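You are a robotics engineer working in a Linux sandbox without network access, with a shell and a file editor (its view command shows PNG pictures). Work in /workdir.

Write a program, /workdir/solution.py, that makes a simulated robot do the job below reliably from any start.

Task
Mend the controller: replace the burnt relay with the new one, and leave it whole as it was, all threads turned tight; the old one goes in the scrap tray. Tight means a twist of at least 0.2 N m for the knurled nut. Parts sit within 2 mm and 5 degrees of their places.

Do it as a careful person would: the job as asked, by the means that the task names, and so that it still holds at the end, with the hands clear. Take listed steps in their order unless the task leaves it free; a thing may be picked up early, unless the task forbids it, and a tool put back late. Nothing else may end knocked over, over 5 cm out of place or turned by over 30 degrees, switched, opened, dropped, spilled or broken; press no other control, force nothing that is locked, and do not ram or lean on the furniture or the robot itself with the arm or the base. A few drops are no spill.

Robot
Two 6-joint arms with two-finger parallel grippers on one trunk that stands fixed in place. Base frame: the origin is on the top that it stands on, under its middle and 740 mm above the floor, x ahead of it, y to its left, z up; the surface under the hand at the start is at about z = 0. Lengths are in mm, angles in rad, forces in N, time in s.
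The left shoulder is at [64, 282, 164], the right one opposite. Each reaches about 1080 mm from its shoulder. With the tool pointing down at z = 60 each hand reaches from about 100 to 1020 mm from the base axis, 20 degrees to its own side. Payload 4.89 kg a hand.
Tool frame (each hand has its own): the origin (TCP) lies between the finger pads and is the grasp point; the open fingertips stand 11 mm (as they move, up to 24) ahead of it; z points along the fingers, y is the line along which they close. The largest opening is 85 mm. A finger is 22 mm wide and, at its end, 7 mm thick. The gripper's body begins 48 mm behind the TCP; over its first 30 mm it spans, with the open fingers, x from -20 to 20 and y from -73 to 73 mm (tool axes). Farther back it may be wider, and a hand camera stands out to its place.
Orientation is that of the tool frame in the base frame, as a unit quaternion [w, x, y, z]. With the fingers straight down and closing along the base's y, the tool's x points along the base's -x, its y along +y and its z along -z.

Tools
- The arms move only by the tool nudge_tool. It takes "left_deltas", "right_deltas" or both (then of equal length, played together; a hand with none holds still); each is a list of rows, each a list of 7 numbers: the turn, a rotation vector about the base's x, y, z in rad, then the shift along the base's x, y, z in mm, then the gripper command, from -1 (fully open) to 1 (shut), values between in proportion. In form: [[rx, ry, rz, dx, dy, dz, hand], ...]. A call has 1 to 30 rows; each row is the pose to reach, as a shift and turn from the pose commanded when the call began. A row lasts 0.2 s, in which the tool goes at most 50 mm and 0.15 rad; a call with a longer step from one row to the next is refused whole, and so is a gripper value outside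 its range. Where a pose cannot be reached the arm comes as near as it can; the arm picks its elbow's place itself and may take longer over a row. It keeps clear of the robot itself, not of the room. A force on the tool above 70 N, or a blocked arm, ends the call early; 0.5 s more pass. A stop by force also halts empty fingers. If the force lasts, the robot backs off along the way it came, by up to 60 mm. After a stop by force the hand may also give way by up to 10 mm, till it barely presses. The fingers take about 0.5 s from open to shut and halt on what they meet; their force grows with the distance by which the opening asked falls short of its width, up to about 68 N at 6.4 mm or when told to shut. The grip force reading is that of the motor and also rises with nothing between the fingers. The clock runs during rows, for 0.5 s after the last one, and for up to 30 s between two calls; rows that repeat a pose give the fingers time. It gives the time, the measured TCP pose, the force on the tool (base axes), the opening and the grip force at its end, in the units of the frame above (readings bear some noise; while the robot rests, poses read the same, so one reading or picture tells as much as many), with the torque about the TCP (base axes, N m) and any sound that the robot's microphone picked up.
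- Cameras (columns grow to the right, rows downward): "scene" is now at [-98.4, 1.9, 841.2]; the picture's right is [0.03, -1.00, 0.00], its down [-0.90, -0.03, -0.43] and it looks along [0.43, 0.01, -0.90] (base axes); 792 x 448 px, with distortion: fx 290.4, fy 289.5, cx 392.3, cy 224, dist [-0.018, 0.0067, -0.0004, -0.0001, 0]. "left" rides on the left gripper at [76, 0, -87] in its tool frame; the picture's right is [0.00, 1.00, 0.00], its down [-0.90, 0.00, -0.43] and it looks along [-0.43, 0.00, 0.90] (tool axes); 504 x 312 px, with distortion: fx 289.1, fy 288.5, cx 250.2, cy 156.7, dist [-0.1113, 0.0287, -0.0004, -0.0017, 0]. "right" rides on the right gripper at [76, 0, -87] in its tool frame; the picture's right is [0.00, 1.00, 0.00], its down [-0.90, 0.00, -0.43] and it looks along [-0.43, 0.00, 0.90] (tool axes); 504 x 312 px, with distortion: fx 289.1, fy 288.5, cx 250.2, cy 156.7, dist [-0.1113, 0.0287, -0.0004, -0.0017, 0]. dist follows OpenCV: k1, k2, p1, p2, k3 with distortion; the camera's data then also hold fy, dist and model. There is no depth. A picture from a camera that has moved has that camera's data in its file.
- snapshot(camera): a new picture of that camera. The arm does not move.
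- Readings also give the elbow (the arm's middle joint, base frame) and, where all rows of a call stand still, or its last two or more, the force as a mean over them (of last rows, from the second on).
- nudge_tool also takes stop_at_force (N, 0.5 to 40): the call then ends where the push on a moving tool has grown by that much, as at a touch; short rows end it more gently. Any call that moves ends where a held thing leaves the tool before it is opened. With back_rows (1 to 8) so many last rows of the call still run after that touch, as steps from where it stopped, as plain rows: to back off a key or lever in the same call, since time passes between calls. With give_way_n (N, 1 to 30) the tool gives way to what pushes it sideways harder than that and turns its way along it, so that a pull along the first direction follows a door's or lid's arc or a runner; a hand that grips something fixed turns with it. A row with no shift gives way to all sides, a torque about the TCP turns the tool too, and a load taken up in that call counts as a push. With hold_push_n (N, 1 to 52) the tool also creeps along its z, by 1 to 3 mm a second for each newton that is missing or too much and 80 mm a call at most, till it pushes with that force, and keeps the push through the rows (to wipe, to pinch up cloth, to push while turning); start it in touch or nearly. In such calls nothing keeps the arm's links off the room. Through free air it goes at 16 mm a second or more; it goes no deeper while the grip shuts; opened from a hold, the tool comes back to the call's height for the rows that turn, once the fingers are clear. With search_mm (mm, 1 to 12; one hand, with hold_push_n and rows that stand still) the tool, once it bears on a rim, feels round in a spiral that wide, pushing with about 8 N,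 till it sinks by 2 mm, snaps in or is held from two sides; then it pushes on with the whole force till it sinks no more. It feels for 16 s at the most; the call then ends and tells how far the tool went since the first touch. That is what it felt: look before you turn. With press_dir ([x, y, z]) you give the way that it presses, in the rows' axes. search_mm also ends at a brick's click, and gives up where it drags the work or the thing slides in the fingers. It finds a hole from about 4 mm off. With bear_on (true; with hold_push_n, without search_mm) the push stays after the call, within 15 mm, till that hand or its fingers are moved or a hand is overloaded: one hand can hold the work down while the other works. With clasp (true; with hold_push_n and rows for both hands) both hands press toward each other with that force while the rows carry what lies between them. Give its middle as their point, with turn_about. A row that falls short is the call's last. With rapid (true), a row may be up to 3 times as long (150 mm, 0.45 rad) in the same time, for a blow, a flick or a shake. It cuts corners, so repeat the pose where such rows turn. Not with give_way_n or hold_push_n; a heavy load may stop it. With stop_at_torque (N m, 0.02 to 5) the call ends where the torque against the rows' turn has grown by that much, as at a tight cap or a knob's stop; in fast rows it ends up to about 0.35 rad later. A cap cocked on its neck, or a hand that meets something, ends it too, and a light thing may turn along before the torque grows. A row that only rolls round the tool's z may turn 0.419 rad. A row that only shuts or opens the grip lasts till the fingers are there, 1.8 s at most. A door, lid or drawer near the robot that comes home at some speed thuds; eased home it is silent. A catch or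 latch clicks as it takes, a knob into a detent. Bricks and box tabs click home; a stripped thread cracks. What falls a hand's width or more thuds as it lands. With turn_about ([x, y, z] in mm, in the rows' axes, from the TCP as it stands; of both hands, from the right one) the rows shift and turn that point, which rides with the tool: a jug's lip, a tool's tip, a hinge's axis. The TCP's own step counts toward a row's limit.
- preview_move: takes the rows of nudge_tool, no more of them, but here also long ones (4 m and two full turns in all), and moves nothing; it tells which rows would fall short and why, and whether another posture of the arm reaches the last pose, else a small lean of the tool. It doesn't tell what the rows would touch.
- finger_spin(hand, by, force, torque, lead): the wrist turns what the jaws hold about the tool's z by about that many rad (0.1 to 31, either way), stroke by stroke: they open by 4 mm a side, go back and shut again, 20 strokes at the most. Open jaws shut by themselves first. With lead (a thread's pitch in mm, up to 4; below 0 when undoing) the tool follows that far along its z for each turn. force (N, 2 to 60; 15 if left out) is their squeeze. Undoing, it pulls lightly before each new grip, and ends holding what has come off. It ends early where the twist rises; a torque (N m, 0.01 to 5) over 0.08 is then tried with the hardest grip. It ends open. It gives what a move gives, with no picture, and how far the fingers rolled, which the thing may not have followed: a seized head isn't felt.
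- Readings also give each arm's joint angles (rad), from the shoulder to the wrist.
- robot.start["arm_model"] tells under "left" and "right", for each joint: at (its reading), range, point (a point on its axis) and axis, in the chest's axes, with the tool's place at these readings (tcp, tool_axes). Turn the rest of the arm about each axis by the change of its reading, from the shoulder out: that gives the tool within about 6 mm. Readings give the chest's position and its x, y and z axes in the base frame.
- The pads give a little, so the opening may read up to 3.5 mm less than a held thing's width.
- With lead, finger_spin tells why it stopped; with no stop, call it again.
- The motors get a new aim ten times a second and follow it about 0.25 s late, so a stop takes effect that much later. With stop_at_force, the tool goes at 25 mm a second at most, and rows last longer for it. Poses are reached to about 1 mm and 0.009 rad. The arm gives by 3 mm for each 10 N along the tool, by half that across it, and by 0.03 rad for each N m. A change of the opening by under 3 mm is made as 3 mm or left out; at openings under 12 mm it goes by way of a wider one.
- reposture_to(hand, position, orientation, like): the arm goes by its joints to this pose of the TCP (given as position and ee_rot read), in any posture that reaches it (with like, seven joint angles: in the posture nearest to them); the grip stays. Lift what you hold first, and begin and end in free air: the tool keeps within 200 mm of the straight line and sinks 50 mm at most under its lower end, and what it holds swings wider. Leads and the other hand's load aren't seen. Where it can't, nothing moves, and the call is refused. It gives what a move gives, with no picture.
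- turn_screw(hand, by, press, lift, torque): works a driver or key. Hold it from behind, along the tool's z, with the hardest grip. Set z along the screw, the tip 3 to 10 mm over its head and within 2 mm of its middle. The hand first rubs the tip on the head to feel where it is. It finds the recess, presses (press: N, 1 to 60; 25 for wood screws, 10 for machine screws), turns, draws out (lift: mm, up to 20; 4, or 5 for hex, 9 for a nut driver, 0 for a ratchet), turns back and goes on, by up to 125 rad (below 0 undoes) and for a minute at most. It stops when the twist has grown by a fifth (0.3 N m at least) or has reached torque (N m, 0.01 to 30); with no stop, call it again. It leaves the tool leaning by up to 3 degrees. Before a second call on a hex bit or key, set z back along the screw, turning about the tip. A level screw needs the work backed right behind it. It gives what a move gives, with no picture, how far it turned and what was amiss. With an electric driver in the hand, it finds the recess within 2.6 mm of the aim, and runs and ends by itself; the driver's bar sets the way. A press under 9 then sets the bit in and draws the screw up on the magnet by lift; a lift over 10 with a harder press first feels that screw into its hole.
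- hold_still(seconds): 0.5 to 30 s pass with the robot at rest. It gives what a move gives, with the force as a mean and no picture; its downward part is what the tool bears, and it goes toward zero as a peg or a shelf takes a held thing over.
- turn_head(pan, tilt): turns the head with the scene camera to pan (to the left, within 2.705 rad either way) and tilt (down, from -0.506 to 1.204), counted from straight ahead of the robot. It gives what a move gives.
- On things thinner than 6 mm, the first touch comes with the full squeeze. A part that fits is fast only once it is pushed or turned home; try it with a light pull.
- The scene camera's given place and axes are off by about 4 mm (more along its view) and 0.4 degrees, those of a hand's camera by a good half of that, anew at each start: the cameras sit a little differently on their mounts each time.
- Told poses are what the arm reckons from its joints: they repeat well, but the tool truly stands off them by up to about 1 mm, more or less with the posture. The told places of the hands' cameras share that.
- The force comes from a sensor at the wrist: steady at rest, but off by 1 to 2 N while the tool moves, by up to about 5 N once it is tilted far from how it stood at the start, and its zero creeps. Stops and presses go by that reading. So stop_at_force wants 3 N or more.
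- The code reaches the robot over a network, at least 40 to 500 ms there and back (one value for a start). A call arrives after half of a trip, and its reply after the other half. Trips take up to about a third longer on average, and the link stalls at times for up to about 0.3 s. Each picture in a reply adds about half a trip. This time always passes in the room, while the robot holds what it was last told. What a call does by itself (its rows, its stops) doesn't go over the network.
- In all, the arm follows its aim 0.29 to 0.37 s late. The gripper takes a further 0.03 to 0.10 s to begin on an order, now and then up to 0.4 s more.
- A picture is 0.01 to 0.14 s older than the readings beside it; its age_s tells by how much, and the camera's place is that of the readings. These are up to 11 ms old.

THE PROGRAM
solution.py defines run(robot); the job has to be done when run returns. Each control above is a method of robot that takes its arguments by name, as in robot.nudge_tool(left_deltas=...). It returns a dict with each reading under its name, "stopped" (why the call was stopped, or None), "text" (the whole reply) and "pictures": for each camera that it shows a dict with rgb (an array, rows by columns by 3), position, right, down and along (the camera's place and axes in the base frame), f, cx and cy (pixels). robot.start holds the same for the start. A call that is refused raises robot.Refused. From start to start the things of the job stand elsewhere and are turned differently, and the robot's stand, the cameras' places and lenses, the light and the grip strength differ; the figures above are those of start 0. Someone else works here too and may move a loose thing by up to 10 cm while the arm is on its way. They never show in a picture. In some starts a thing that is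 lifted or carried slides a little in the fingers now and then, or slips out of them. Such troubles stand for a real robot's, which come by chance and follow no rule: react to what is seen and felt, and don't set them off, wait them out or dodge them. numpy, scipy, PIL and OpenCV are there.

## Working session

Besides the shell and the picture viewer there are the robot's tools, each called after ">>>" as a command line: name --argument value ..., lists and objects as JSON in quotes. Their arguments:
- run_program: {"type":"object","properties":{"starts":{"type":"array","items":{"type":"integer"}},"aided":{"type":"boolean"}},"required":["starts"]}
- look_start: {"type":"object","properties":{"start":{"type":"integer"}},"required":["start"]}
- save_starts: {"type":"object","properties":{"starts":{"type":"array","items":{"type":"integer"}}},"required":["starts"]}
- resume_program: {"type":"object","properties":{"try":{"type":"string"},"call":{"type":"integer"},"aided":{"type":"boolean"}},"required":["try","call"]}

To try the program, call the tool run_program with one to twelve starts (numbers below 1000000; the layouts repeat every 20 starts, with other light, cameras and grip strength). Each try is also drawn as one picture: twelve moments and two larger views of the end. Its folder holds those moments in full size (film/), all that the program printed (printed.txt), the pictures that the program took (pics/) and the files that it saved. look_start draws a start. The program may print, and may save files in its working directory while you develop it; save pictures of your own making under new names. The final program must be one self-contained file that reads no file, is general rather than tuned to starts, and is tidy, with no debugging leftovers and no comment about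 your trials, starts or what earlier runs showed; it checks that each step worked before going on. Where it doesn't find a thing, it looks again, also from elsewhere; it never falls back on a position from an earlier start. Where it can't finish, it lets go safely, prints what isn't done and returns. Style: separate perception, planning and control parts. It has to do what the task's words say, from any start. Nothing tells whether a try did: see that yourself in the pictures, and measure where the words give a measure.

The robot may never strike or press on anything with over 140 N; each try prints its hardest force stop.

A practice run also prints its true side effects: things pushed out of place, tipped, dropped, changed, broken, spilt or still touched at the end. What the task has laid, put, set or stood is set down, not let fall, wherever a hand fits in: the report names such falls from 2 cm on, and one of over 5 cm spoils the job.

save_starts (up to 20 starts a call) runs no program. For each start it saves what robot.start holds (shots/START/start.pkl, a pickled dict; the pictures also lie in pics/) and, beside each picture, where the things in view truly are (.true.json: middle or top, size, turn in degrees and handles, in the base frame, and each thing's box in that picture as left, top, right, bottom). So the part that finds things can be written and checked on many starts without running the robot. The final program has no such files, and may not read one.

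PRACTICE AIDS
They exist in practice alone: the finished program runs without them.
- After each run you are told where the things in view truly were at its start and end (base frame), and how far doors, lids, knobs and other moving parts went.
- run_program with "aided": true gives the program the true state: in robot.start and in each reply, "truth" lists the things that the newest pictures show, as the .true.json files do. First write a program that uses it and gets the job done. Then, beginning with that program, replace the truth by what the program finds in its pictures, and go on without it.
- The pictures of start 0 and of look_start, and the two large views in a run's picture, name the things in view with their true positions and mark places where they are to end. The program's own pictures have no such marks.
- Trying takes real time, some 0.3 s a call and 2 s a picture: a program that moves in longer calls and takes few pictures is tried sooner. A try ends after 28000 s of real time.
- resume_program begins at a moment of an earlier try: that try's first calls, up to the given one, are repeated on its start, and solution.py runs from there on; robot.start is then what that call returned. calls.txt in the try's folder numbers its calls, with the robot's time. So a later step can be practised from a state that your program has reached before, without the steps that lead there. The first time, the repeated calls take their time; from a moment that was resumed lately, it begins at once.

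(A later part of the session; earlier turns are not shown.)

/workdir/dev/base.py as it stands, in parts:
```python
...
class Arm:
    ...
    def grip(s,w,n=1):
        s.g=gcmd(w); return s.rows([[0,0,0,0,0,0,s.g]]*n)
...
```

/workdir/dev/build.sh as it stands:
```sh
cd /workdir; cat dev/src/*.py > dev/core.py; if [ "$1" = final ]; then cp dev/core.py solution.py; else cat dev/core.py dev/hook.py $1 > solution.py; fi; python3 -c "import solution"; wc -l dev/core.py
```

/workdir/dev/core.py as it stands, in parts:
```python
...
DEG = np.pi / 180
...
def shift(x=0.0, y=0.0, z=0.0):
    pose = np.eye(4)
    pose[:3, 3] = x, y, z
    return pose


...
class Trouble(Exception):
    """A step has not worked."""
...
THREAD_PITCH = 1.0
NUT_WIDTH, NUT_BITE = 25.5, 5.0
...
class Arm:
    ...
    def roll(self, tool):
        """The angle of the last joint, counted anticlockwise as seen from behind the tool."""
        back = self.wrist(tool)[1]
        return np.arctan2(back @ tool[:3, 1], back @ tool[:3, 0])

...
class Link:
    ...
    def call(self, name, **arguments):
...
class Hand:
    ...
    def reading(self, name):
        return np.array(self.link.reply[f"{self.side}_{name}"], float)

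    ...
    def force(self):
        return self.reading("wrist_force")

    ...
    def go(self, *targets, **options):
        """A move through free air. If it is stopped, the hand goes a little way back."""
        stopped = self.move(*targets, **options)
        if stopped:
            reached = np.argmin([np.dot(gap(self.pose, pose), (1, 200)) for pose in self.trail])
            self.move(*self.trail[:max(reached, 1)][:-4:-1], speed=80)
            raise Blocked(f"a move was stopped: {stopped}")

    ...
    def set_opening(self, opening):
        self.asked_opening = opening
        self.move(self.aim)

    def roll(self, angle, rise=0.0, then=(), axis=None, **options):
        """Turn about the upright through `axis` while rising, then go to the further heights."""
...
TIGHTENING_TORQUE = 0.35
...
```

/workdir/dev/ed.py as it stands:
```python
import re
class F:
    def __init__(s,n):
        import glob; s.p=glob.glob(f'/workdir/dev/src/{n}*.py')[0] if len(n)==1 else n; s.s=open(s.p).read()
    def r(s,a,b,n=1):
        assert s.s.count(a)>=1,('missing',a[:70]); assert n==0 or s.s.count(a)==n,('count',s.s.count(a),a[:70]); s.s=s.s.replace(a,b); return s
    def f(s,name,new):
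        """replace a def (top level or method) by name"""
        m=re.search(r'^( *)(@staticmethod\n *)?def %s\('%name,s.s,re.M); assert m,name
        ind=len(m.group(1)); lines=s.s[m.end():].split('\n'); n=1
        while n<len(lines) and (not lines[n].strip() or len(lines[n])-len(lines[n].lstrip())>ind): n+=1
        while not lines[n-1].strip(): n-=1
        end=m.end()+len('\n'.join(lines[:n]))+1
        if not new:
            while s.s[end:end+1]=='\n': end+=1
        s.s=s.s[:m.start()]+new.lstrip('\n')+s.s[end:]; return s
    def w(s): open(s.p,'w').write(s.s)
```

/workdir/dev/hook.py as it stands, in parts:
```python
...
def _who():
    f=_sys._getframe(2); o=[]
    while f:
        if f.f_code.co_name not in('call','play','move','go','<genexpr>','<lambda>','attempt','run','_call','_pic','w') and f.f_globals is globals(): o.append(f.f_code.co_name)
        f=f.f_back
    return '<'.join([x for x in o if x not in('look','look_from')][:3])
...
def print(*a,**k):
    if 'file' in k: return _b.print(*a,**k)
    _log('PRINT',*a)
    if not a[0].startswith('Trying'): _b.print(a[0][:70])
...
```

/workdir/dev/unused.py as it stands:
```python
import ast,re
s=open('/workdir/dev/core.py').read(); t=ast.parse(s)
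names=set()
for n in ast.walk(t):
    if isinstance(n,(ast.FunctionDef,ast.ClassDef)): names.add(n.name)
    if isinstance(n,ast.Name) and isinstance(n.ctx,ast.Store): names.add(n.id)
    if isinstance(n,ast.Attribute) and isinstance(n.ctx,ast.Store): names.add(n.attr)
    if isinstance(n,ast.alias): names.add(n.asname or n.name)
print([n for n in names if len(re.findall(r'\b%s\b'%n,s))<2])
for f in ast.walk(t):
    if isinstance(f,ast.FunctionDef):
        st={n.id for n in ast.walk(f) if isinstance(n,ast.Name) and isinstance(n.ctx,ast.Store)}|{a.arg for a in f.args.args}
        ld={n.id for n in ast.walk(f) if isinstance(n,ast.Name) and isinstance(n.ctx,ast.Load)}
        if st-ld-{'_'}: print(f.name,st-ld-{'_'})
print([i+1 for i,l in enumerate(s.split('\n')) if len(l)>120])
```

>>> resume_program --try "042_start90" --call 440 --aided true

```text
start 90: the program ran to its end; ended at 838 s after 61 calls; force stops 0; side effects: none; picture: runs/043_start90/film.png
truly, at the start (base frame, mm): finned lid middle [270.0, 60.0, 56.0], turned -90.0 degrees; new relay middle [378.0, 42.0, 14.0], turned -159.0 degrees; knurled nut middle [270.0, 132.0, 78.0], turned -90.0 degrees; knurled nut middle [270.0, -12.0, 78.0], turned -90.0 degrees; scrap tray top [348.0, -167.0, 4.0], turned -107.0 degrees; parts bin middle [590.0, -305.0, 35.0], turned -91.0 degrees; heat sink middle [560.0, -306.0, 14.0], turned -91.0 degrees; heat sink middle [619.0, -305.0, 14.0], turned -92.0 degrees; leaflet middle [554.0, 131.0, 133.0], turned -95.0 degrees; capacitor middle [545.0, -428.0, 23.0], turned -88.0 degrees; capacitor middle [588.0, -429.0, 23.0], turned -87.0 degrees; parts bin middle [590.0, -450.0, 35.0], turned -88.0 degrees; capacitor middle [547.0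, -474.0, 23.0], turned -90.0 degrees; capacitor middle [590.0, -474.0, 23.0], turned -88.0 degrees; scrap tray middle [348.0, -167.0, 11.0], turned -107.0 degrees
truly, at the end (base frame, mm): finned lid middle [270.0, 59.0, 55.0], turned -90.0 degrees; knurled nut middle [270.0, 132.0, 78.0], turned 152.0 degrees; knurled nut middle [270.0, -12.0, 78.0], turned -165.0 degrees; burnt relay middle [349.0, -166.0, 21.0], turned -90.0 degrees; scrap tray top [348.0, -167.0, 4.0], turned -107.0 degrees; controller base middle [270.0, 60.0, 44.0], turned -90.0 degrees; leaflet middle [554.0, 131.0, 133.0], turned -95.0 degrees; scrap tray middle [348.0, -167.0, 11.0], turned -107.0 degrees; capacitor middle [547.0, -474.0, 23.0], turned -90.0 degrees; capacitor middle [545.0, -428.0, 23.0], turned -88.0 degrees; capacitor middle [590.0, -474.0, 23.0], turned -88.0 degrees; capacitor middle [588.0, -429.0, 23.0], turned -87.0 degrees; parts bin middle [590.0, -450.0, 35.0], turned -88.0 degrees; heat sink middle [560.0, -306.0, 14.0], turned -91.0 degrees; parts bin middle [590.0, -305.0, 35.0], turned -91.0 degrees; heat sink middle [619.0, -305.0, 14.0], turned -92.0 degrees
at [270.6, -12.4, 96.6] [153.0, -161.0]
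shut -0.06 52.6 [153.0, -161.0]
0 0.03 -0.145 [153.0, -161.0]
1 0.05 -0.152 [152.0, -162.0]
2 0.23 -0.164 [152.0, -162.0]
3 0.08 -0.169 [152.0, -162.0]
4 0.12 -0.18 [152.0, -163.0]
5 0.15 -0.192 [152.0, -163.0]
6 0.24 -0.197 [152.0, -163.0]
7 0.28 -0.208 [152.0, -164.0]
8 0.3 -0.218 [152.0, -164.0]
9 0.35 -0.23 [152.0, -165.0]
10 0.46 -0.241 [152.0, -165.0]
11 0.24 -0.246 [152.0, -166.0]
at [269.8, 131.4, 96.8] [152.0, -166.0]
shut -0.12 52.6 [153.0, -165.0]
0 0.16 -0.541 [152.0, -165.0]
1 0.15 -0.552 [152.0, -165.0]
2 0.18 -0.565 [152.0, -165.0]
3 0.06 -0.572 [152.0, -165.0]
4 0.11 -0.581 [152.0, -165.0]
5 0.19 -0.595 [152.0, -165.0]
6 0.07 -0.604 [152.0, -165.0]
7 0.11 -0.613 [152.0, -165.0]
8 0.11 -0.621 [152.0, -165.0]
9 0.08 -0.632 [152.0, -165.0]
10 0.03 -0.646 [152.0, -165.0]
11 -0.01 -0.656 [152.0, -165.0]
```

```bash
cd /workdir; cat > solution.py <<'EOF'
import numpy as np
def run(robot):
    g=lambda w:1-2*w/85
    def mv(rows,**k): return robot.nudge_tool(left_deltas=rows,**k)
    def yaw(): return [x['yaw'] for x in robot.snapshot(camera='left')['truth'] if x['name']=='knurled nut']
    for n in range(2):
        r=mv([[0,0,0,0,0,-z,g(38)] for z in (15,30,40,45,45,45)]); m0=r['left_moment'][2]
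        print('as left',yaw())
        mv([[0,0,0,0,0,0,1]])
        r=mv([[0,0,0.1*k,0,0,0,1] for k in range(1,10)]); print('loosened',yaw())
        for t in (0.1,0.15,0.2,0.25,0.3,0.35,0.45,0.6):
            mv([[0,0,0,0,0,0,g(34)]]); a=mv([[0,0,0,0,0,0,1]])
            r=mv([[0,0,-0.012*k,0,0,0,1] for k in range(1,31)],stop_at_torque=t)
            for _ in range(2):
                if not r['stopped']: r=mv([[0,0,-0.012*k,0,0,0,1] for k in range(1,31)],stop_at_torque=t)
            print(t,bool(r['stopped']),'m %.2f -> %.2f'%(a['left_moment'][2]-m0,r['left_moment'][2]-m0),'hand %.1f'%np.degrees(r['left_joint angles'][-1]-a['left_joint angles'][-1]),yaw())
        mv([[0,0,0,0,0,0,g(38)]]); mv([[0,0,0,0,0,z,g(38)] for z in (15,30,45,45)])
        if n==0: mv([[0,0,0,-0.5,y,0,g(38)] for y in (30,60,90,120,144,144)])
EOF
```

```text
(no output)
```

>>> resume_program --try "042_start90" --call 440 --aided true

```text
start 90: the program ran to its end; ended at 922 s after 81 calls; force stops 0; side effects: none; picture: runs/044_start90/film.png
truly, at the start (base frame, mm): finned lid middle [270.0, 60.0, 56.0], turned -90.0 degrees; new relay middle [378.0, 42.0, 14.0], turned -159.0 degrees; knurled nut middle [270.0, 132.0, 78.0], turned -90.0 degrees; knurled nut middle [270.0, -12.0, 78.0], turned -90.0 degrees; scrap tray top [348.0, -167.0, 4.0], turned -107.0 degrees; parts bin middle [590.0, -305.0, 35.0], turned -91.0 degrees; heat sink middle [560.0, -306.0, 14.0], turned -91.0 degrees; heat sink middle [619.0, -305.0, 14.0], turned -92.0 degrees; leaflet middle [554.0, 131.0, 133.0], turned -95.0 degrees; capacitor middle [545.0, -428.0, 23.0], turned -88.0 degrees; capacitor middle [588.0, -429.0, 23.0], turned -87.0 degrees; parts bin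 middle [590.0, -450.0, 35.0], turned -88.0 degrees; capacitor middle [547.0, -474.0, 23.0], turned -90.0 degrees; capacitor middle [590.0, -474.0, 23.0], turned -88.0 degrees; scrap tray middle [348.0, -167.0, 11.0], turned -107.0 degrees
truly, at the end (base frame, mm): finned lid middle [270.0, 60.0, 55.0], turned -90.0 degrees; knurled nut middle [270.0, 132.0, 78.0], turned 144.0 degrees; knurled nut middle [270.0, -12.0, 78.0], turned -174.0 degrees; burnt relay middle [349.0, -166.0, 21.0], turned -90.0 degrees; scrap tray top [348.0, -167.0, 4.0], turned -107.0 degrees; controller base middle [270.0, 60.0, 44.0], turned -90.0 degrees; leaflet middle [554.0, 131.0, 133.0], turned -95.0 degrees; scrap tray middle [348.0, -167.0, 11.0], turned -107.0 degrees; capacitor middle [547.0, -474.0, 23.0], turned -90.0 degrees; capacitor middle [545.0, -428.0, 23.0], turned -88.0 degrees; capacitor middle [590.0, -474.0, 23.0], turned -88.0 degrees; capacitor middle [588.0, -429.0, 23.0], turned -87.0 degrees; parts bin middle [590.0, -450.0, 35.0], turned -88.0 degrees; heat sink middle [560.0, -306.0, 14.0], turned -91.0 degrees; parts bin middle [590.0, -305.0, 35.0], turned -91.0 degrees; heat sink middle [619.0, -305.0, 14.0], turned -92.0 degrees
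as left [153.0, -161.0]
loosened [153.0, -110.0]
0.1 True m -0.01 -> -0.06 hand -37.3 [153.0, -147.0]
0.15 True m 0.02 -> -0.11 hand -0.9 [153.0, -148.0]
0.2 True m -0.03 -> -0.12 hand -6.2 [153.0, -153.0]
0.25 True m -0.09 -> 0.06 hand -2.8 [152.0, -156.0]
0.3 True m -0.02 -> -0.12 hand -1.0 [152.0, -157.0]
0.35 True m 0.09 -> -0.10 hand -2.8 [152.0, -159.0]
0.45 True m -0.03 -> -0.18 hand -19.0 [152.0, -174.0]
0.6 True m -0.02 -> -0.10 hand -0.8 [152.0, -174.0]
as left [152.0, -174.0]
loosened [-156.0, -174.0]
0.1 True m 0.01 -> -0.09 hand -32.3 [172.0, -174.0]
0.15 True m -0.03 -> 0.01 hand -3.1 [169.0, -174.0]
0.2 True m 0.03 -> -0.17 hand -3.6 [166.0, -174.0]
0.25 True m -0.16 -> -0.16 hand -10.6 [157.0, -174.0]
0.3 True m 0.20 -> -0.08 hand -0.6 [156.0, -174.0]
0.35 True m 0.18 -> -0.06 hand -0.5 [156.0, -174.0]
0.45 True m -0.12 -> -0.10 hand -13.3 [145.0, -174.0]
0.6 True m 0.02 -> -0.25 hand -0.9 [144.0, -174.0]
```

```bash
cd /workdir; cat > solution.py <<'EOF'
import numpy as np
def run(robot):
    g=lambda w:1-2*w/85
    def mv(rows,**k): return robot.nudge_tool(left_deltas=rows,**k)
    def yaw(): return [x['yaw'] for x in robot.snapshot(camera='left')['truth'] if x['name']=='knurled nut'][0]
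    m0=mv([[0,0,0,0,0,0,g(34)]])['left_moment'][2]
    mv([[0,0,0.4*k,0,0,0,g(34)] for k in range(1,6)])
    print('factory',yaw(),m0)
    for w,back in ((23.5,8),(0,11)):
        mv([[0,0,0,0,0,0,1]])
        mv([[0,0,0.1*k,0,0,0,1] for k in range(1,back+1)]); mv([[0,0,0,0,0,0,g(34)]]); r=mv([[0,0,0,0,0,0,g(w)]]); print('loosened',yaw(),'grip',r['left_finger_force'])
        for b in range(10 if w else 12):
            ms=[]
            for k in range(8):
                r=mv([[0,0,-0.015,0,0,0,g(w)]]); ms.append(r['left_moment'][2]-m0)
                if 'heard' in r['text']: print([l for l in r['text'].split('\n') if 'heard' in l])
            print(yaw(),'mean %.2f'%np.mean(ms),np.round(ms,2))
    mv([[0,0,0,0,0,0,g(38)]])
EOF
```

```text
(no output)
```

>>> resume_program --try "038_start78" --call 71 --aided true

```text
start 78: the program ran to its end; ended at 390 s after 212 calls; force stops 0; side effects: none; picture: runs/045_start78/film.png
truly, at the start (base frame, mm): finned lid middle [270.0, 10.0, 56.0], turned -90.0 degrees; new relay middle [379.0, 95.0, 14.0], turned 175.0 degrees; knurled nut middle [270.0, 82.0, 78.0], turned -90.0 degrees; knurled nut middle [270.0, -62.0, 78.0], turned -90.0 degrees; scrap tray top [346.0, -263.0, 4.0], turned -63.0 degrees; leaflet middle [547.0, 73.0, 133.0], turned -87.0 degrees; heat sink middle [560.0, -356.0, 14.0], turned -91.0 degrees; parts bin middle [590.0, -355.0, 35.0], turned -91.0 degrees; heat sink middle [619.0, -355.0, 14.0], turned -92.0 degrees; scrap tray middle [346.0, -263.0, 11.0], turned -63.0 degrees; capacitor middle [545.0, -478.0, 23.0], turned -88.0 degrees; controller base middle [270.0, 10.0, 44.0], turned -90.0 degrees; capacitor middle [588.0, -479.0, 23.0],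 turned -87.0 degrees; parts bin middle [590.0, -500.0, 35.0], turned -88.0 degrees; capacitor middle [547.0, -524.0, 23.0], turned -90.0 degrees; capacitor middle [590.0, -524.0, 23.0], turned -88.0 degrees
truly, at the end (base frame, mm): finned lid middle [270.0, 10.0, 55.0], turned -90.0 degrees; knurled nut middle [270.0, 82.0, 78.0], turned -113.0 degrees; knurled nut middle [270.0, -62.0, 78.0], turned -90.0 degrees; scrap tray top [346.0, -263.0, 4.0], turned -63.0 degrees; controller base middle [270.0, 10.0, 44.0], turned -90.0 degrees; leaflet middle [547.0, 73.0, 133.0], turned -87.0 degrees; capacitor middle [547.0, -524.0, 23.0], turned -90.0 degrees; capacitor middle [545.0, -478.0, 23.0], turned -88.0 degrees; scrap tray middle [346.0, -263.0, 11.0], turned -63.0 degrees; capacitor middle [590.0, -524.0, 23.0], turned -88.0 degrees; capacitor middle [588.0, -479.0, 23.0], turned -87.0 degrees; parts bin middle [590.0, -500.0, 35.0], turned -88.0 degrees; heat sink middle [560.0, -356.0, 14.0], turned -91.0 degrees; parts bin middle [590.0, -355.0, 35.0], turned -91.0 degrees; heat sink middle [619.0, -355.0, 14.0], turned -92.0 degrees
factory -90.0 0.03
loosened -44.0 grip 17.8
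-51.0 mean 0.01 [ 0.02  0.01 -0.01  0.01  0.01  0.02  0.01  0.  ]
-58.0 mean 0.01 [0.01 0.   0.   0.01 0.02 0.   0.02 0.02]
-65.0 mean 0.01 [ 0.01  0.01  0.   -0.01  0.02  0.02  0.02  0.02]
-71.0 mean 0.02 [0.02 0.03 0.03 0.03 0.   0.01 0.   0.01]
-78.0 mean -0.01 [ 0.01  0.    0.    0.01 -0.04  0.   -0.03  0.  ]
-85.0 mean 0.06 [-0.01  0.03  0.05  0.06  0.07  0.09  0.07  0.08]
-86.0 mean 0.06 [ 0.08  0.1   0.08  0.07  0.06  0.03  0.06 -0.01]
-86.0 mean 0.02 [ 0.03  0.05  0.02  0.03  0.04  0.   -0.06  0.08]
-89.0 mean 0.11 [0.12 0.11 0.08 0.12 0.1  0.13 0.12 0.12]
-94.0 mean 0.17 [0.14 0.15 0.13 0.16 0.15 0.18 0.2  0.21]
loosened -32.0 grip 65.1
-39.0 mean 0.00 [-0.01 -0.01  0.01  0.01  0.02  0.01  0.    0.  ]
-46.0 mean 0.02 [0.01 0.01 0.01 0.01 0.03 0.01 0.02 0.03]
-54.0 mean -0.00 [ 0.01  0.   -0.01  0.   -0.01  0.01 -0.01 -0.01]
-61.0 mean 0.01 [0.01 0.01 0.01 0.01 0.02 0.01 0.01 0.01]
-68.0 mean 0.01 [ 0.    0.    0.02  0.01  0.02  0.01  0.   -0.02]
-75.0 mean -0.00 [ 0.    0.    0.01 -0.01 -0.01  0.   -0.04  0.03]
-82.0 mean 0.01 [ 0.04 -0.03 -0.04  0.01  0.01 -0.01  0.02  0.06]
-89.0 mean 0.08 [0.06 0.07 0.06 0.05 0.11 0.04 0.08 0.18]
-95.0 mean 0.16 [0.18 0.09 0.2  0.21 0.15 0.14 0.15 0.17]
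-101.0 mean 0.25 [0.13 0.28 0.25 0.31 0.21 0.27 0.3  0.28]
-107.0 mean 0.35 [0.34 0.25 0.38 0.39 0.23 0.34 0.44 0.46]
-113.0 mean 0.43 [0.27 0.34 0.42 0.49 0.44 0.53 0.51 0.43]
```

```bash
cd /workdir/dev; grep -h -o "fingers rolled: [0-9.]*" ../runs/0{3[2-8],42}*/log.txt | awk '{print $3}' | sort -n | awk '{a[NR]=$1} END{print NR; for(i=1;i<=NR;i+=int(NR/12)) printf "%s ",a[i]; print a[NR-2],a[NR-1],a[NR]}'; cat > e31.py <<'EOF'
from ed import *
F('f').r('''    @property
    def opening(self):''','''    @property
    def twist(self):
        return self.reading("moment")[2]

    @property
    def opening(self):''').w()
F('h').r('''        stopped = self.link.call("finger_spin", hand=hand.side, by=12, force=25, torque=TIGHTENING_TORQUE,
                                 lead=THREAD_PITCH)
        hand.go(shift(z=45) @ hand.aim, speed=150, rest=1)
        if "torque asked" not in str(stopped):
            raise Trouble("the nut did not come tight")
''','''        self.link.call("finger_spin", hand=hand.side, by=12, force=25, torque=ENOUGH_TWIST, lead=THREAD_PITCH)
        twist = self.tighten()
        hand.go(shift(z=45) @ hand.aim, speed=150, rest=1)
        if twist < ENOUGH_TWIST:
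            raise Trouble("the nut did not come tight")
''').r('''            raise Trouble("the nut is not down on the lid")
''','''            raise Trouble("the nut is not down on the lid")
        print(f"A nut is tight at {twist:.2f} N m.")

    def tighten(self):
        """Turn the nut on in small steps with the hardest grip. Gives the most twist that it has borne steadily."""
        hand = self.left
        slack, twists, most = hand.twist, [], 0.0
        hand.set_opening(0)
        while most < WANTED_TWIST and len(twists) < 45:
            hand.roll(-2 * DEG)
            twists.append(hand.twist - slack)
            most = max(most, sum(twists[-4:]) / 4)
        hand.set_opening(NUT_WIDTH + 11)
        return most
''').r('TIGHTENING_TORQUE = 0.35','WANTED_TWIST, ENOUGH_TWIST = 0.36, 0.27     # N m').r('''        for _ in range(12):
            slack = hand.force[2]
            hand.set_opening(NUT_WIDTH - 8)''','''        for stroke in range(12):
            slack = hand.force[2]
            hand.set_opening(NUT_WIDTH - 8 if stroke < 8 else 0)''').w()
F('/workdir/dev/hook.py').r("""'w',h.opening,""","""'w',h.opening,*(['M',h.twist,'G',float(h.reading('finger_force'))] if 'tighten' in _who() or name=='finger_spin' else []),""").w()
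EOF
python e31.py && bash build.sh && python unused.py; cat mkres.py res.py
```

```text
115
0.0 0.0 0.0 0.0 0.07 0.122 0.122 0.14 0.14 0.209 0.314 0.384 0.524 0.681 0.716 2.635
2089 dev/core.py
[]
[]
# usage: mkres.py RUN K STEP_INDEX [N_STEPS]
import sys,pickle,base64,zlib,os
run,k,step=sys.argv[1],int(sys.argv[2]),int(sys.argv[3]); n=int(sys.argv[4]) if len(sys.argv)>4 else 99
d=pickle.load(open(f'/workdir/runs/{run}/v{k:03d}.pkl','rb'))
calls=[l.split() for l in open(f'/workdir/runs/{run}/calls.txt')]; print('call',[c for c in calls if c[-1]=='snapshot'][k-1],d['who'],d['load'])
blob=base64.b64encode(zlib.compress(pickle.dumps({q:d[q] for q in('parts','controller','map','err')})))
open('/workdir/dev/res.py','w').write(f'''
import base64 as _b64, zlib as _z
_steps0=Repair.steps
def _steps(s):
    d=_pk.loads(_z.decompress(_b64.b64decode({blob!r})))
    s.bench.unknown=cv2.imdecode(d['map'],-1).astype(float); s.place_controller(d['controller']); s.left.mount_error=d['err']
    s.burnt=s.relays[1]; s.new.seat=s.burnt.seat; s.busy={{s.left}}
    P=s.bench.parts if len(d['parts'])==9 else [*s.nuts,s.lid,s.bar,s.tray,s.burnt,s.new]
    for p,(n,pose,fi,fa) in zip(P,d['parts']): p.pose,p.fitted,p.fallen=pose,fi and n!='tray',fa
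    return _steps0(s)[{step}:{step+n}]
Repair.steps=_steps
_i0=Repair.__init__
def _i(s,robot):
    robot.start['pictures']=robot.snapshot(camera='scene')['pictures']; _i0(s,robot)
Repair.__init__=_i
''')
os.system('bash /workdir/dev/build.sh dev/res.py')

import base64 as _b64, zlib as _z
_steps0=Repair.steps
def _steps(s):
    d=_pk.loads(_z.decompress(_b64.b64decode(b'eJzFWQdYU9m2xssI1wFBilRHMUTBQUA6ihJqICCgVKlqDB3pTaqKQAJBSQSUIDCItEhXQETg6oCChibNCIQ76GMoEWSkaJiEt88JjjPv3Zk79333ffdQvrDPKv/691p7rXO4+FX2z7t54Cs+S5G4NfhsaHhYlnuWoiKRNzAiPIsoERhxPviCyulzQaGeKucjAsJ9z4aGnr2QRRQ8Hep5LigwLDw04lx41vUs4lZYMovIH4jjilzPsuRJzjLegs1KzbLNUrTcYvmV5VcpWT78xK248AvBnpDSX7x0swh47n1e4pajWdbW1hYb4IJ/WfKEZ2EJxhfHDhsM/rSxiHLtufbD7W3n23k2r3H8TiNeVpiBG3cdNbEp9/l+Nbp/593vvQx4/uH1nit30e537n+RywIw8ITwLEUfXh8+n21QWD4Cvw1K7A9gWn96u6b8l/DfhZly8/16t5Dxvw8mkTfAF5f1f4G605B9S4rz+4z2BdCy3FNd/xiqgdm/AhV7NvQ/B/Wizb8A9atwKK3/CGv/qr21uMK79kqGnrsc7vUvWN0YYrvKLkYbVHPXUZ/lPt9nTQlRLyvg/vaHWHn2/ymsBBjrtqAAnFyoZ8A/Afx75IYU/xx8g+f3U3b+lMoubOqJ3wH0mVz0nwLMrSzd/1wO/L/DbGawu3LXfx+mi0FDSqXxuX8fTOK2QM+oP7H9b/iH/Cj8me1mSXt7Uw4Ft8umm5cucBZR05YSs6Xbwg0SiiuZLPB3YILzmELzmfYH2wR5k7ZmonqCV9rf3nQ2YPhkH5zRPoPqf1OJmgcBbSiIv7tyMhgVPpVBPiZ25k8BJuDDszyJX4NeEh4aFBDg+R88Df7pxUVM5D1/Nvh/o7RiSIC/dhD/EqH2654W9496mhFDgoeHcMLabPvXMl8Dw9sx5ia2PDxbDoLPXTsgVwrI0895eCRKMCaG9tFb3j3ec/PWWJvc39fWjl7ayrsnrrb2B6PvDQ7t+Gvggx1Hpf4q6PHXr/j4ZS7z8l5KEeDnlb18KeVvySkCW/m/Fjp46kTwmccJBVoOwxN6mI3uQvfTTlERo+toXGzs9fSu1dX9kqR376xUEGNjeW4mjU06zfiAoKBQETqD8RZR39rabbopuLvSA39ctdd0IblrJGZvfYlHpak2Ac8cmBO3yY+ZTYpi/N0hLvzeaxsaLS6UeqEWMXbKRJvkcZSHNFFeeDP3cIjfgmF6gLEI3SRmicck8joQjAv1K73wHjFmAAky2xI7wnRmNDQUOC8qcs0Q9e2KiDxz1chJhJB7zWqumEaZ1/TujC4OGR+AaH0Vn64bXqWvofGhu8Lu2nFc+0Gu7I/Rs0canBSsb1FyY68g1vdB3urWGU/1iu/6oUJus97af1A0XRVA1BOWsWvs6Y2nYU7LYsMEsbLp3XVdCbZcHG83OvTAsoKXdXzj+y7TVTFIfGrvR2Vr95feXl76FL1hJoHJD69uwTPT9MOw0x3enQwnRIvhZsjuxXs+4RaGnjC0EC1ICNrui13VA96cG33Tq9U76VxcH4A86ifHuqiqLhVC1/6X6d9I0jNYhFF9eosj7oYJTmy20zqdqcciCDNe/XaFxv8MCKE3l1RiJYMyAm3XaQSbq+/c5est4fBufBMrnRrY703NFdtDY7qLbDptKWAJ973pnwE0aWhoJOpE7XlUW3tCc81o01iNeT1y/a2+1M9Bfd889Ql3fuegZdcTdyhsjUHleBblKlH0JLmWlj7w0c9kCupGjgq1Lo/PZOouZ+jbOQzTaInrzOpWuyqasmbPE6OQsk0CEqzVpQRFyY8vDchGKX3Kk0QXqxWso1EnHYaVjkbMCZk2Dk2Wf01JafYqcn6gQXIXJVndkUTJS2cik3gxjeoxb1S2F1yY6/ch3mgbsKHZD8tGqdSHsR12rXlTSn0VKcl6opuowoALJIaMdD28/Nw9Zq5ig6DGYKE3/v5V0HhzV/WM6kGaluZ2q3sRmy4mb2Qiu+X2YsiG2tgOpajZEkPtp3qTM3tu3byw2GsaWV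ygFdaTj2fCSfeRhMRIZQryJREHnuOdFl4G8fGHMGXZScJXgem2mpdmPU9GTCMxJtoVHnE25ENSgnyYnzrMd63pODIeuKoKLrUELaPGBUjxpxuGlPjaPym6+jQioM3qXpny6oZBYwqkqohA2l/gtOACoSvhjsvc8HMBKzvNsZ9e2sZFqiBatrY+sAZy6nIYURBj2hvOU9nYUTzTjFriUfVzqbMi5V30t75toqSJhx63gMGzBkbq5uZLde2Iq7F1URmbFi0FwDUWcnH6eJ046byhai8SY0SG/CMP6LvMdzL2kdxrjmjchkWt6mprv+H3oSSHidBzlqeOw3IYhDW7QjL2xjdPnyTP1df1Hew0r/koK5GWnPxOt7+2/1Z6V2OppDcs2pl4drnMg+merTV1undljiy1TssdmDwoDgCQtazCwLFD9agEgrdiRDbeKbGFY0cxPh3XPeJPumtPBZ06dZNeUOlLgX0Ld1jG1JGR3TQdLDPx1Xpbcvac//DoVU0rtXvHnAc1f0TUK88svmlo4Dy2fcRUUJGtElxtCyp6eCK+6siHQkoy1iuWT7OnGc90XCmO9q9ob5KoWee/kdFL5ItF/STsTRUYHqXaSEjo00u3QLBaIthdLo/eLeZLO3ijvdFKG16LZpyzJUfs3MtV4l6KFwYMXiw9LEmauM15mjyQKzKcO/B8hoZPvLcWv2EQUXTELv5kz88vJs87jcA+c5adeom9REfqSS0XaXepqqOQXK1tlb0kNXuORpvpavS0GgS07R863VHGkS34+L0YsSMk8Q11IBd8aUAIlYYtGmzzK1Tsd9EbuZSYsAZ13/VlaiK7xYrniZB9zgSj71OqH0BZZe9NzZYfuwFTnGeAMgjdCzImW4Gzz1e0XqA4eyDXaTVhxBsYNY0omuqa6KJA0Zz/rswnvpYMMge3b6+zuQwZ+QMBRvBcKRY1HyX5LTU7TT5KwZ8y7WayKrmSggPWyEhnjKMMeT/GXFQUTl+0twd9fWf7XUeqzgIDJom9tXVHsyoAiiFXIpW2Y64jkdu2YZ6IyaPBMZCd2LT24erSc/ah73x7TXGJJ1VVkNu6LYzCAGBR8pUrbxPP3FfH3ld3kT52r4m7hQG8rbrXK5GakmTk3r17gWM+m0PYjnKZjI82AnH3m/zrS4uc07u0X6bP7wOeQG5nAotixQPPff7rlHGYX9AoDiZbeyg9D0LSffEKKJSnPp7huJLcsTGQTP2VpjixmU4r8hVuBZEDPO//JLRdILZF0V+G0oAPEG19gAFWMU/kfMk4TZdPiTKU1olsLtnmqtU3MiGPchjyW8IAqXVicxeOqwaq+/AJQmVx5e0rhnGm1vYeFxPtIo9xJDiAkJbm+q9iFfk0Nf1F6HdiQvKvwJVGvra6+2qlryOlBB+A5RY/OTOucS0TZ3Vds8fWJFIgJsSZDKIM9Vs82+3jA+RAtk25YqBKYRiHfecrAy2NwEviscI2aOPBg6a4pnLJ05bk5NbUGYNBTU1LEbrjMnZx7wtYP8A/pm7txDc+lBSvA4gxsgfzmBs/JaXUOa2r8TvJWOGxS6VFvjmIetfR9FZ+lfoSBgzjBdDhMY2sauvHdwU6qK7uvtPVJo9oMW19FZuJWK+GEGAXL6UxW4DiS6D4bf0eIGgKBCu7EuSgg+1VbC1ivQgfEMr9tE2E3gFsXoT7L2YFu7glnVkGWtRcJyNJgm4DGuYgMKNcXygOneOxwm441AGI/NXdl7oSjOBOfuxrEvsE95MMKd6J++lb0oQiVy6/q3onrHvNFucfL2KsOgIcAZSktHFl7o6ZAKm7vNutjO9JcAUHL6XAubV/IL312ZyBMZwp12c6GeciviviFiXArPsN4BGUCOzPml8GEKnMdVn2D40BPp7NAmPQGQY692LIkf5+OA0+G4NzDkw9Y8cdg89cffykWhcIQIUArdEuPrYYPMhMA6bhIwRY6xGU4cNsrn12l3fBr9S5G0DRwWnCeQfAnZ/eoaHkbDzIvPxrwcO16k3qPj6RjwE+qCTBVMDYX18DslVF9wuwJsLjJhmKezCI24dLXJBdt+dvRH6DPfaWkCbXMQGw4iH9hQcHNLfggJs34ZvmfqFhM0pYe7O8/geNQP03xG1qtFg98/hBZ88E6osn2fRxS9wkNb6U6kVtbr7ts3Cd+EuAqtA9VL+3F9WvlFWGLW22Uf9l29rkQ1VJbFO2iZadg0aYQNga5gti27ceiLxThbkV1FxsYODZHzhdn7f+qDoplhBgySL4lVI+lSU3T4FbMBnqrdG1iEFLXFR54oke+7BOt4Fx4S9JsjtFUv9T3oZIe4s3i59mv1GlmDbVtmk014P5sIyvW67TbM0adbLnkIaOk3hPfPAXztaOaZjbxoWqrghT/bwCi276LqRCIT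7CQ2nhrhPtlzl1PfZu4iEQh6laFApnEz/S/54I8xXRna4bUQMrVt90PfVAOGHwvfP3GpbcETrh2uhCM+fxcTAM9iiPt0r2akpyU6gtaqn32CiqHDB6+6b/AkNDkhvixxcI17l9oaptos2SmHvbuxM76mJr2p16xE3VmoJHCw4PuvmI0HExIa3efEntLc5pjwtjQsBh4hHnhGMplem/Hlpcei00Y0b1C6xWpLSsDkmCQwbE7/ZjBdKSs4AmgfnjR4TrfGcUmBwLKbljtJBHDbys2GHauBHs4Pan26AyZzsdUsmPzwQz0aT4Ekl/kvLKFD/A1XeLMmby056QAIVleQctjaZDUU1C8QOVsIKnM3k72TDybfrk0iKY4yUtSfnzII7AHXSXxOmh8f22gpFolLqGE0354Hh+mQylhhvuiJw0rluu2xFN7HAVm1e9RaFDiORZJL/pQonptBY13SGQ/U7wQ0O9IeSCXEWUIjTtHzmtq3UvF7DYO2PmNT2ddpveduWtwWB/P5IbcZwyhs8ZbkEd5o+06jhPaBU9j65OviMm4EoVp9OSW0jBF0uLQJeFplkLvqTHoO0AWakgq2qUXVwjqSvSIrGYkqc0vfByCzfHjqu25eCScKB9NaqLLo5f5jwZ98775BpXb8dSAtnd+cT9CChhTTCYLk/5Jx2UBh0HpyS/1Ks80yeuIZAXLfsMNnkARJU9oPkZpSwyCQl5RjKat7Jzk220P2hffXeTY6HmRNOKOuAPNxbAE6IbRI4EgzFejdG8ExYUpffOBtF+HnziFnKjPiUFDdtTM1fnAz3MhhgCOoe3hFea1aOMc3pl7eo6Ok394/nE0iIRklWppCQZd8gc6okK6KlXVbOp+nTa/MeJ3tkaOM+i6uG2BXJfFfRXKSiQqVfKc6nT08Cp0FwNTbxzfKJbhgL6HGBFBUQABQs7lVgxLgxQrM8fStSAAngDnfVwFamC+tsrjRRcGlCe59cfg9xdneuj7ex0/2II9HjI0J2PMzkrvIXnpz3jGi2/RfuzdcLCBASi5LlkIFofQM8eGKlD5ksDVfOdXh6dZnrUDa+zgYE/BOK2b8+A+NK9DgHi5cOkXQt0Rr2ne3EkCpmVHCM1J82ovb+ygwFjPt8Bffplj4BpUxqzlkMbH3/i3gW3cICoF54l1MHZUA8aLe3Fx4DUFe807IIKDjwLwQ0UzFIYPmT3jsLzpqraH1xvvT4cj97lMm/Ts1NgLPI7383t48JJQnZ6uw6k9zzC5+aPFLrcVGpU/TUUsqDU1FDOMlZDFev1bMW40+3eeWd46ADVlQvpS2O9wIiR663W9IF1qRk7trlLg+ka0NQi10kDs4I86RgP+2/jRvfcf6OLwzcrz3WiEWPO7CvRgVXeYQJj2VqbOQg98EjfuTl2G3BwSGL3lQLxHm1Pbnzcp5EUxUaqpCyBeWkmqdkr74vXbUmGadi7MXWkrt3EAtp5uxF4IgKH034wMvXkrEBgpI45n3pVUAlPPqAunpzBe81DGpFuGwaP7o8caFTw/8LRgYDTqlBaz++ZKgmLL6LnVPr6cPWOkxHNvK2vzHHCFkESjfv8ZT7r3DFvrJaUTWNemu3MMVn4BbWt4IKBqrY4nXdQklKFPx60mWG9d6TGCR4ByHr+onYFD3AMOpqU6mzq+JOsilykHZSK8xz82cLAZP1c+skG9Ycn1G7LVNnLU0V2FqcNrFAHqmYWCTcc0TF1W0lVK1jY7AhizC1ieMYoopiT2n6wPsihKUizao7MSVXGM91UoeFrX72vvVOGin2i4YZ8gdTsvvpCh4nGgfvUF+gYwnFVk9IbXctGuIYNw6NFGyI2M4mn0hTYwqNp4+lKiHU7YGDNDjK/4pSRYBUxhrajVsuwzSNaBzJYQQUdizmsszQ38OhqM+xQLDB8emjymSvr5KMIDCqtSeVu4KSPxXAhK3ZKC60zY7Y0YotKG2W3lkRbJe6pyZeON0vc22nGCvJSW8vAMxOAXfdyDnVgJ1uR4TIHpD2Hz8ta3T0yOilWo/YQDQyy8dFj19xEaqpW1kamqvyXvZfotqhM7LSSCP3YkHcOljlsS1Qh9tonzg3vU1udc1GTYZP1P2RLxTaIy7eKnqvpMIe+1V4qqa1aEJctiJwhf2LvisUuiu1KmUd+uvGknfLK2tJrz+KSBPEg97uoDDvLY2ZL2XgmY1bDqcPH805fgBy6uHDEuxEhZFXiMj+8M2QmTf+eeOq3rQ9P7npoiCLmlhQUf7QziexbzvX/ReF0v3ej3C8KXtkeE4pCE+WQ9Xg89ITeOuhdjR94bl5INyCi27/rCzDcRbFuGLorsNjaKJ7aVvby2qNVxnP/Gx1FizOpaveG7KBJ7RhQEinOJunfuySVoTIbNJVfwtnPaL7zK+0lim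54Eicl2hIVOuzvzXBNj6oeEC7RbQAGLLleReTRLFoEdcAGPzAjuZyrjDcerMiJicDsYhX4VTg9egb5hM06Apq9KgRALligQug+ymhiDouWPDdKBBRfTpiKkf8WPfy8HGvSWc7C2lcRy9FKwzPHG8T7rIpB0Ll+9uwDBS0eAFTecPSCXox2B/HqDtKEErvDobhESm1VLE/qnCZrK7sjpyPMrnwkpsHWXaTPvbjwVNr3Hg6TIn0T5cJ1tUOyIOiXNm7e9yXOFdJp69HezJqpVzZzCo3Igjw0sJ09lxa9cCQbwF1Jk69pfeY/iv8xEIq11RSGPWxOdHyagBU7R0RPztTgz7GUpl7tg30OludAPqOvjeZMNc8PAcrMEt8cqcm/sOcZe2cI0+WYKSjSCXl2xwraUk1mnWBFVMMuD7IIyoQfS08qr/iVPEQUtFBZdjXlDL0Pr5/H1lR1hkHWG2Ia8WiTyJplsVFp5U7zwk+OWrexyw1+4cPmu6Bwc/3C7041H7D3b3WpqMYbE1XuQrFPKBasV+vvSAdpN7PHTctFmkBKwC6brvij5QHb9zmPrdD2p4nU7JMR90524tMGLBok+tSoUifhH9ZtGfcywLlFROlDZIGehktF74rf9A6wB8umWk8/cPZ6PDRMFFs88v0Gf+97SiqdXXUYenGNMbU2qTY6c5n7ptwz9I/f57+UNvoe+s+B55FrV8MvhqBQ+svSmc0n2uU+quxZ1fuIemEjgwtJCGnvO9atOgvkFMSVAp42eaDm+mL4YuLftot2uAjtHjuB4i0RovqWeLSr1dXqrgO5n/n318kUv/4n7/W57/MjVP4bekPSzA==')))
    s.bench.unknown=cv2.imdecode(d['map'],-1).astype(float); s.place_controller(d['controller']); s.left.mount_error=d['err']
    s.burnt=s.relays[1]; s.new.seat=s.burnt.seat; s.busy={s.left}
    P=s.bench.parts if len(d['parts'])==9 else [*s.nuts,s.lid,s.bar,s.tray,s.burnt,s.new]
    for p,(n,pose,fi,fa) in zip(P,d['parts']): p.pose,p.fitted,p.fallen=pose,fi and n!='tray',fa
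    return _steps0(s)[1:2]
Repair.steps=_steps
_i0=Repair.__init__
def _i(s,robot):
    robot.start['pictures']=robot.snapshot(camera='scene')['pictures']; _i0(s,robot)
Repair.__init__=_i
```

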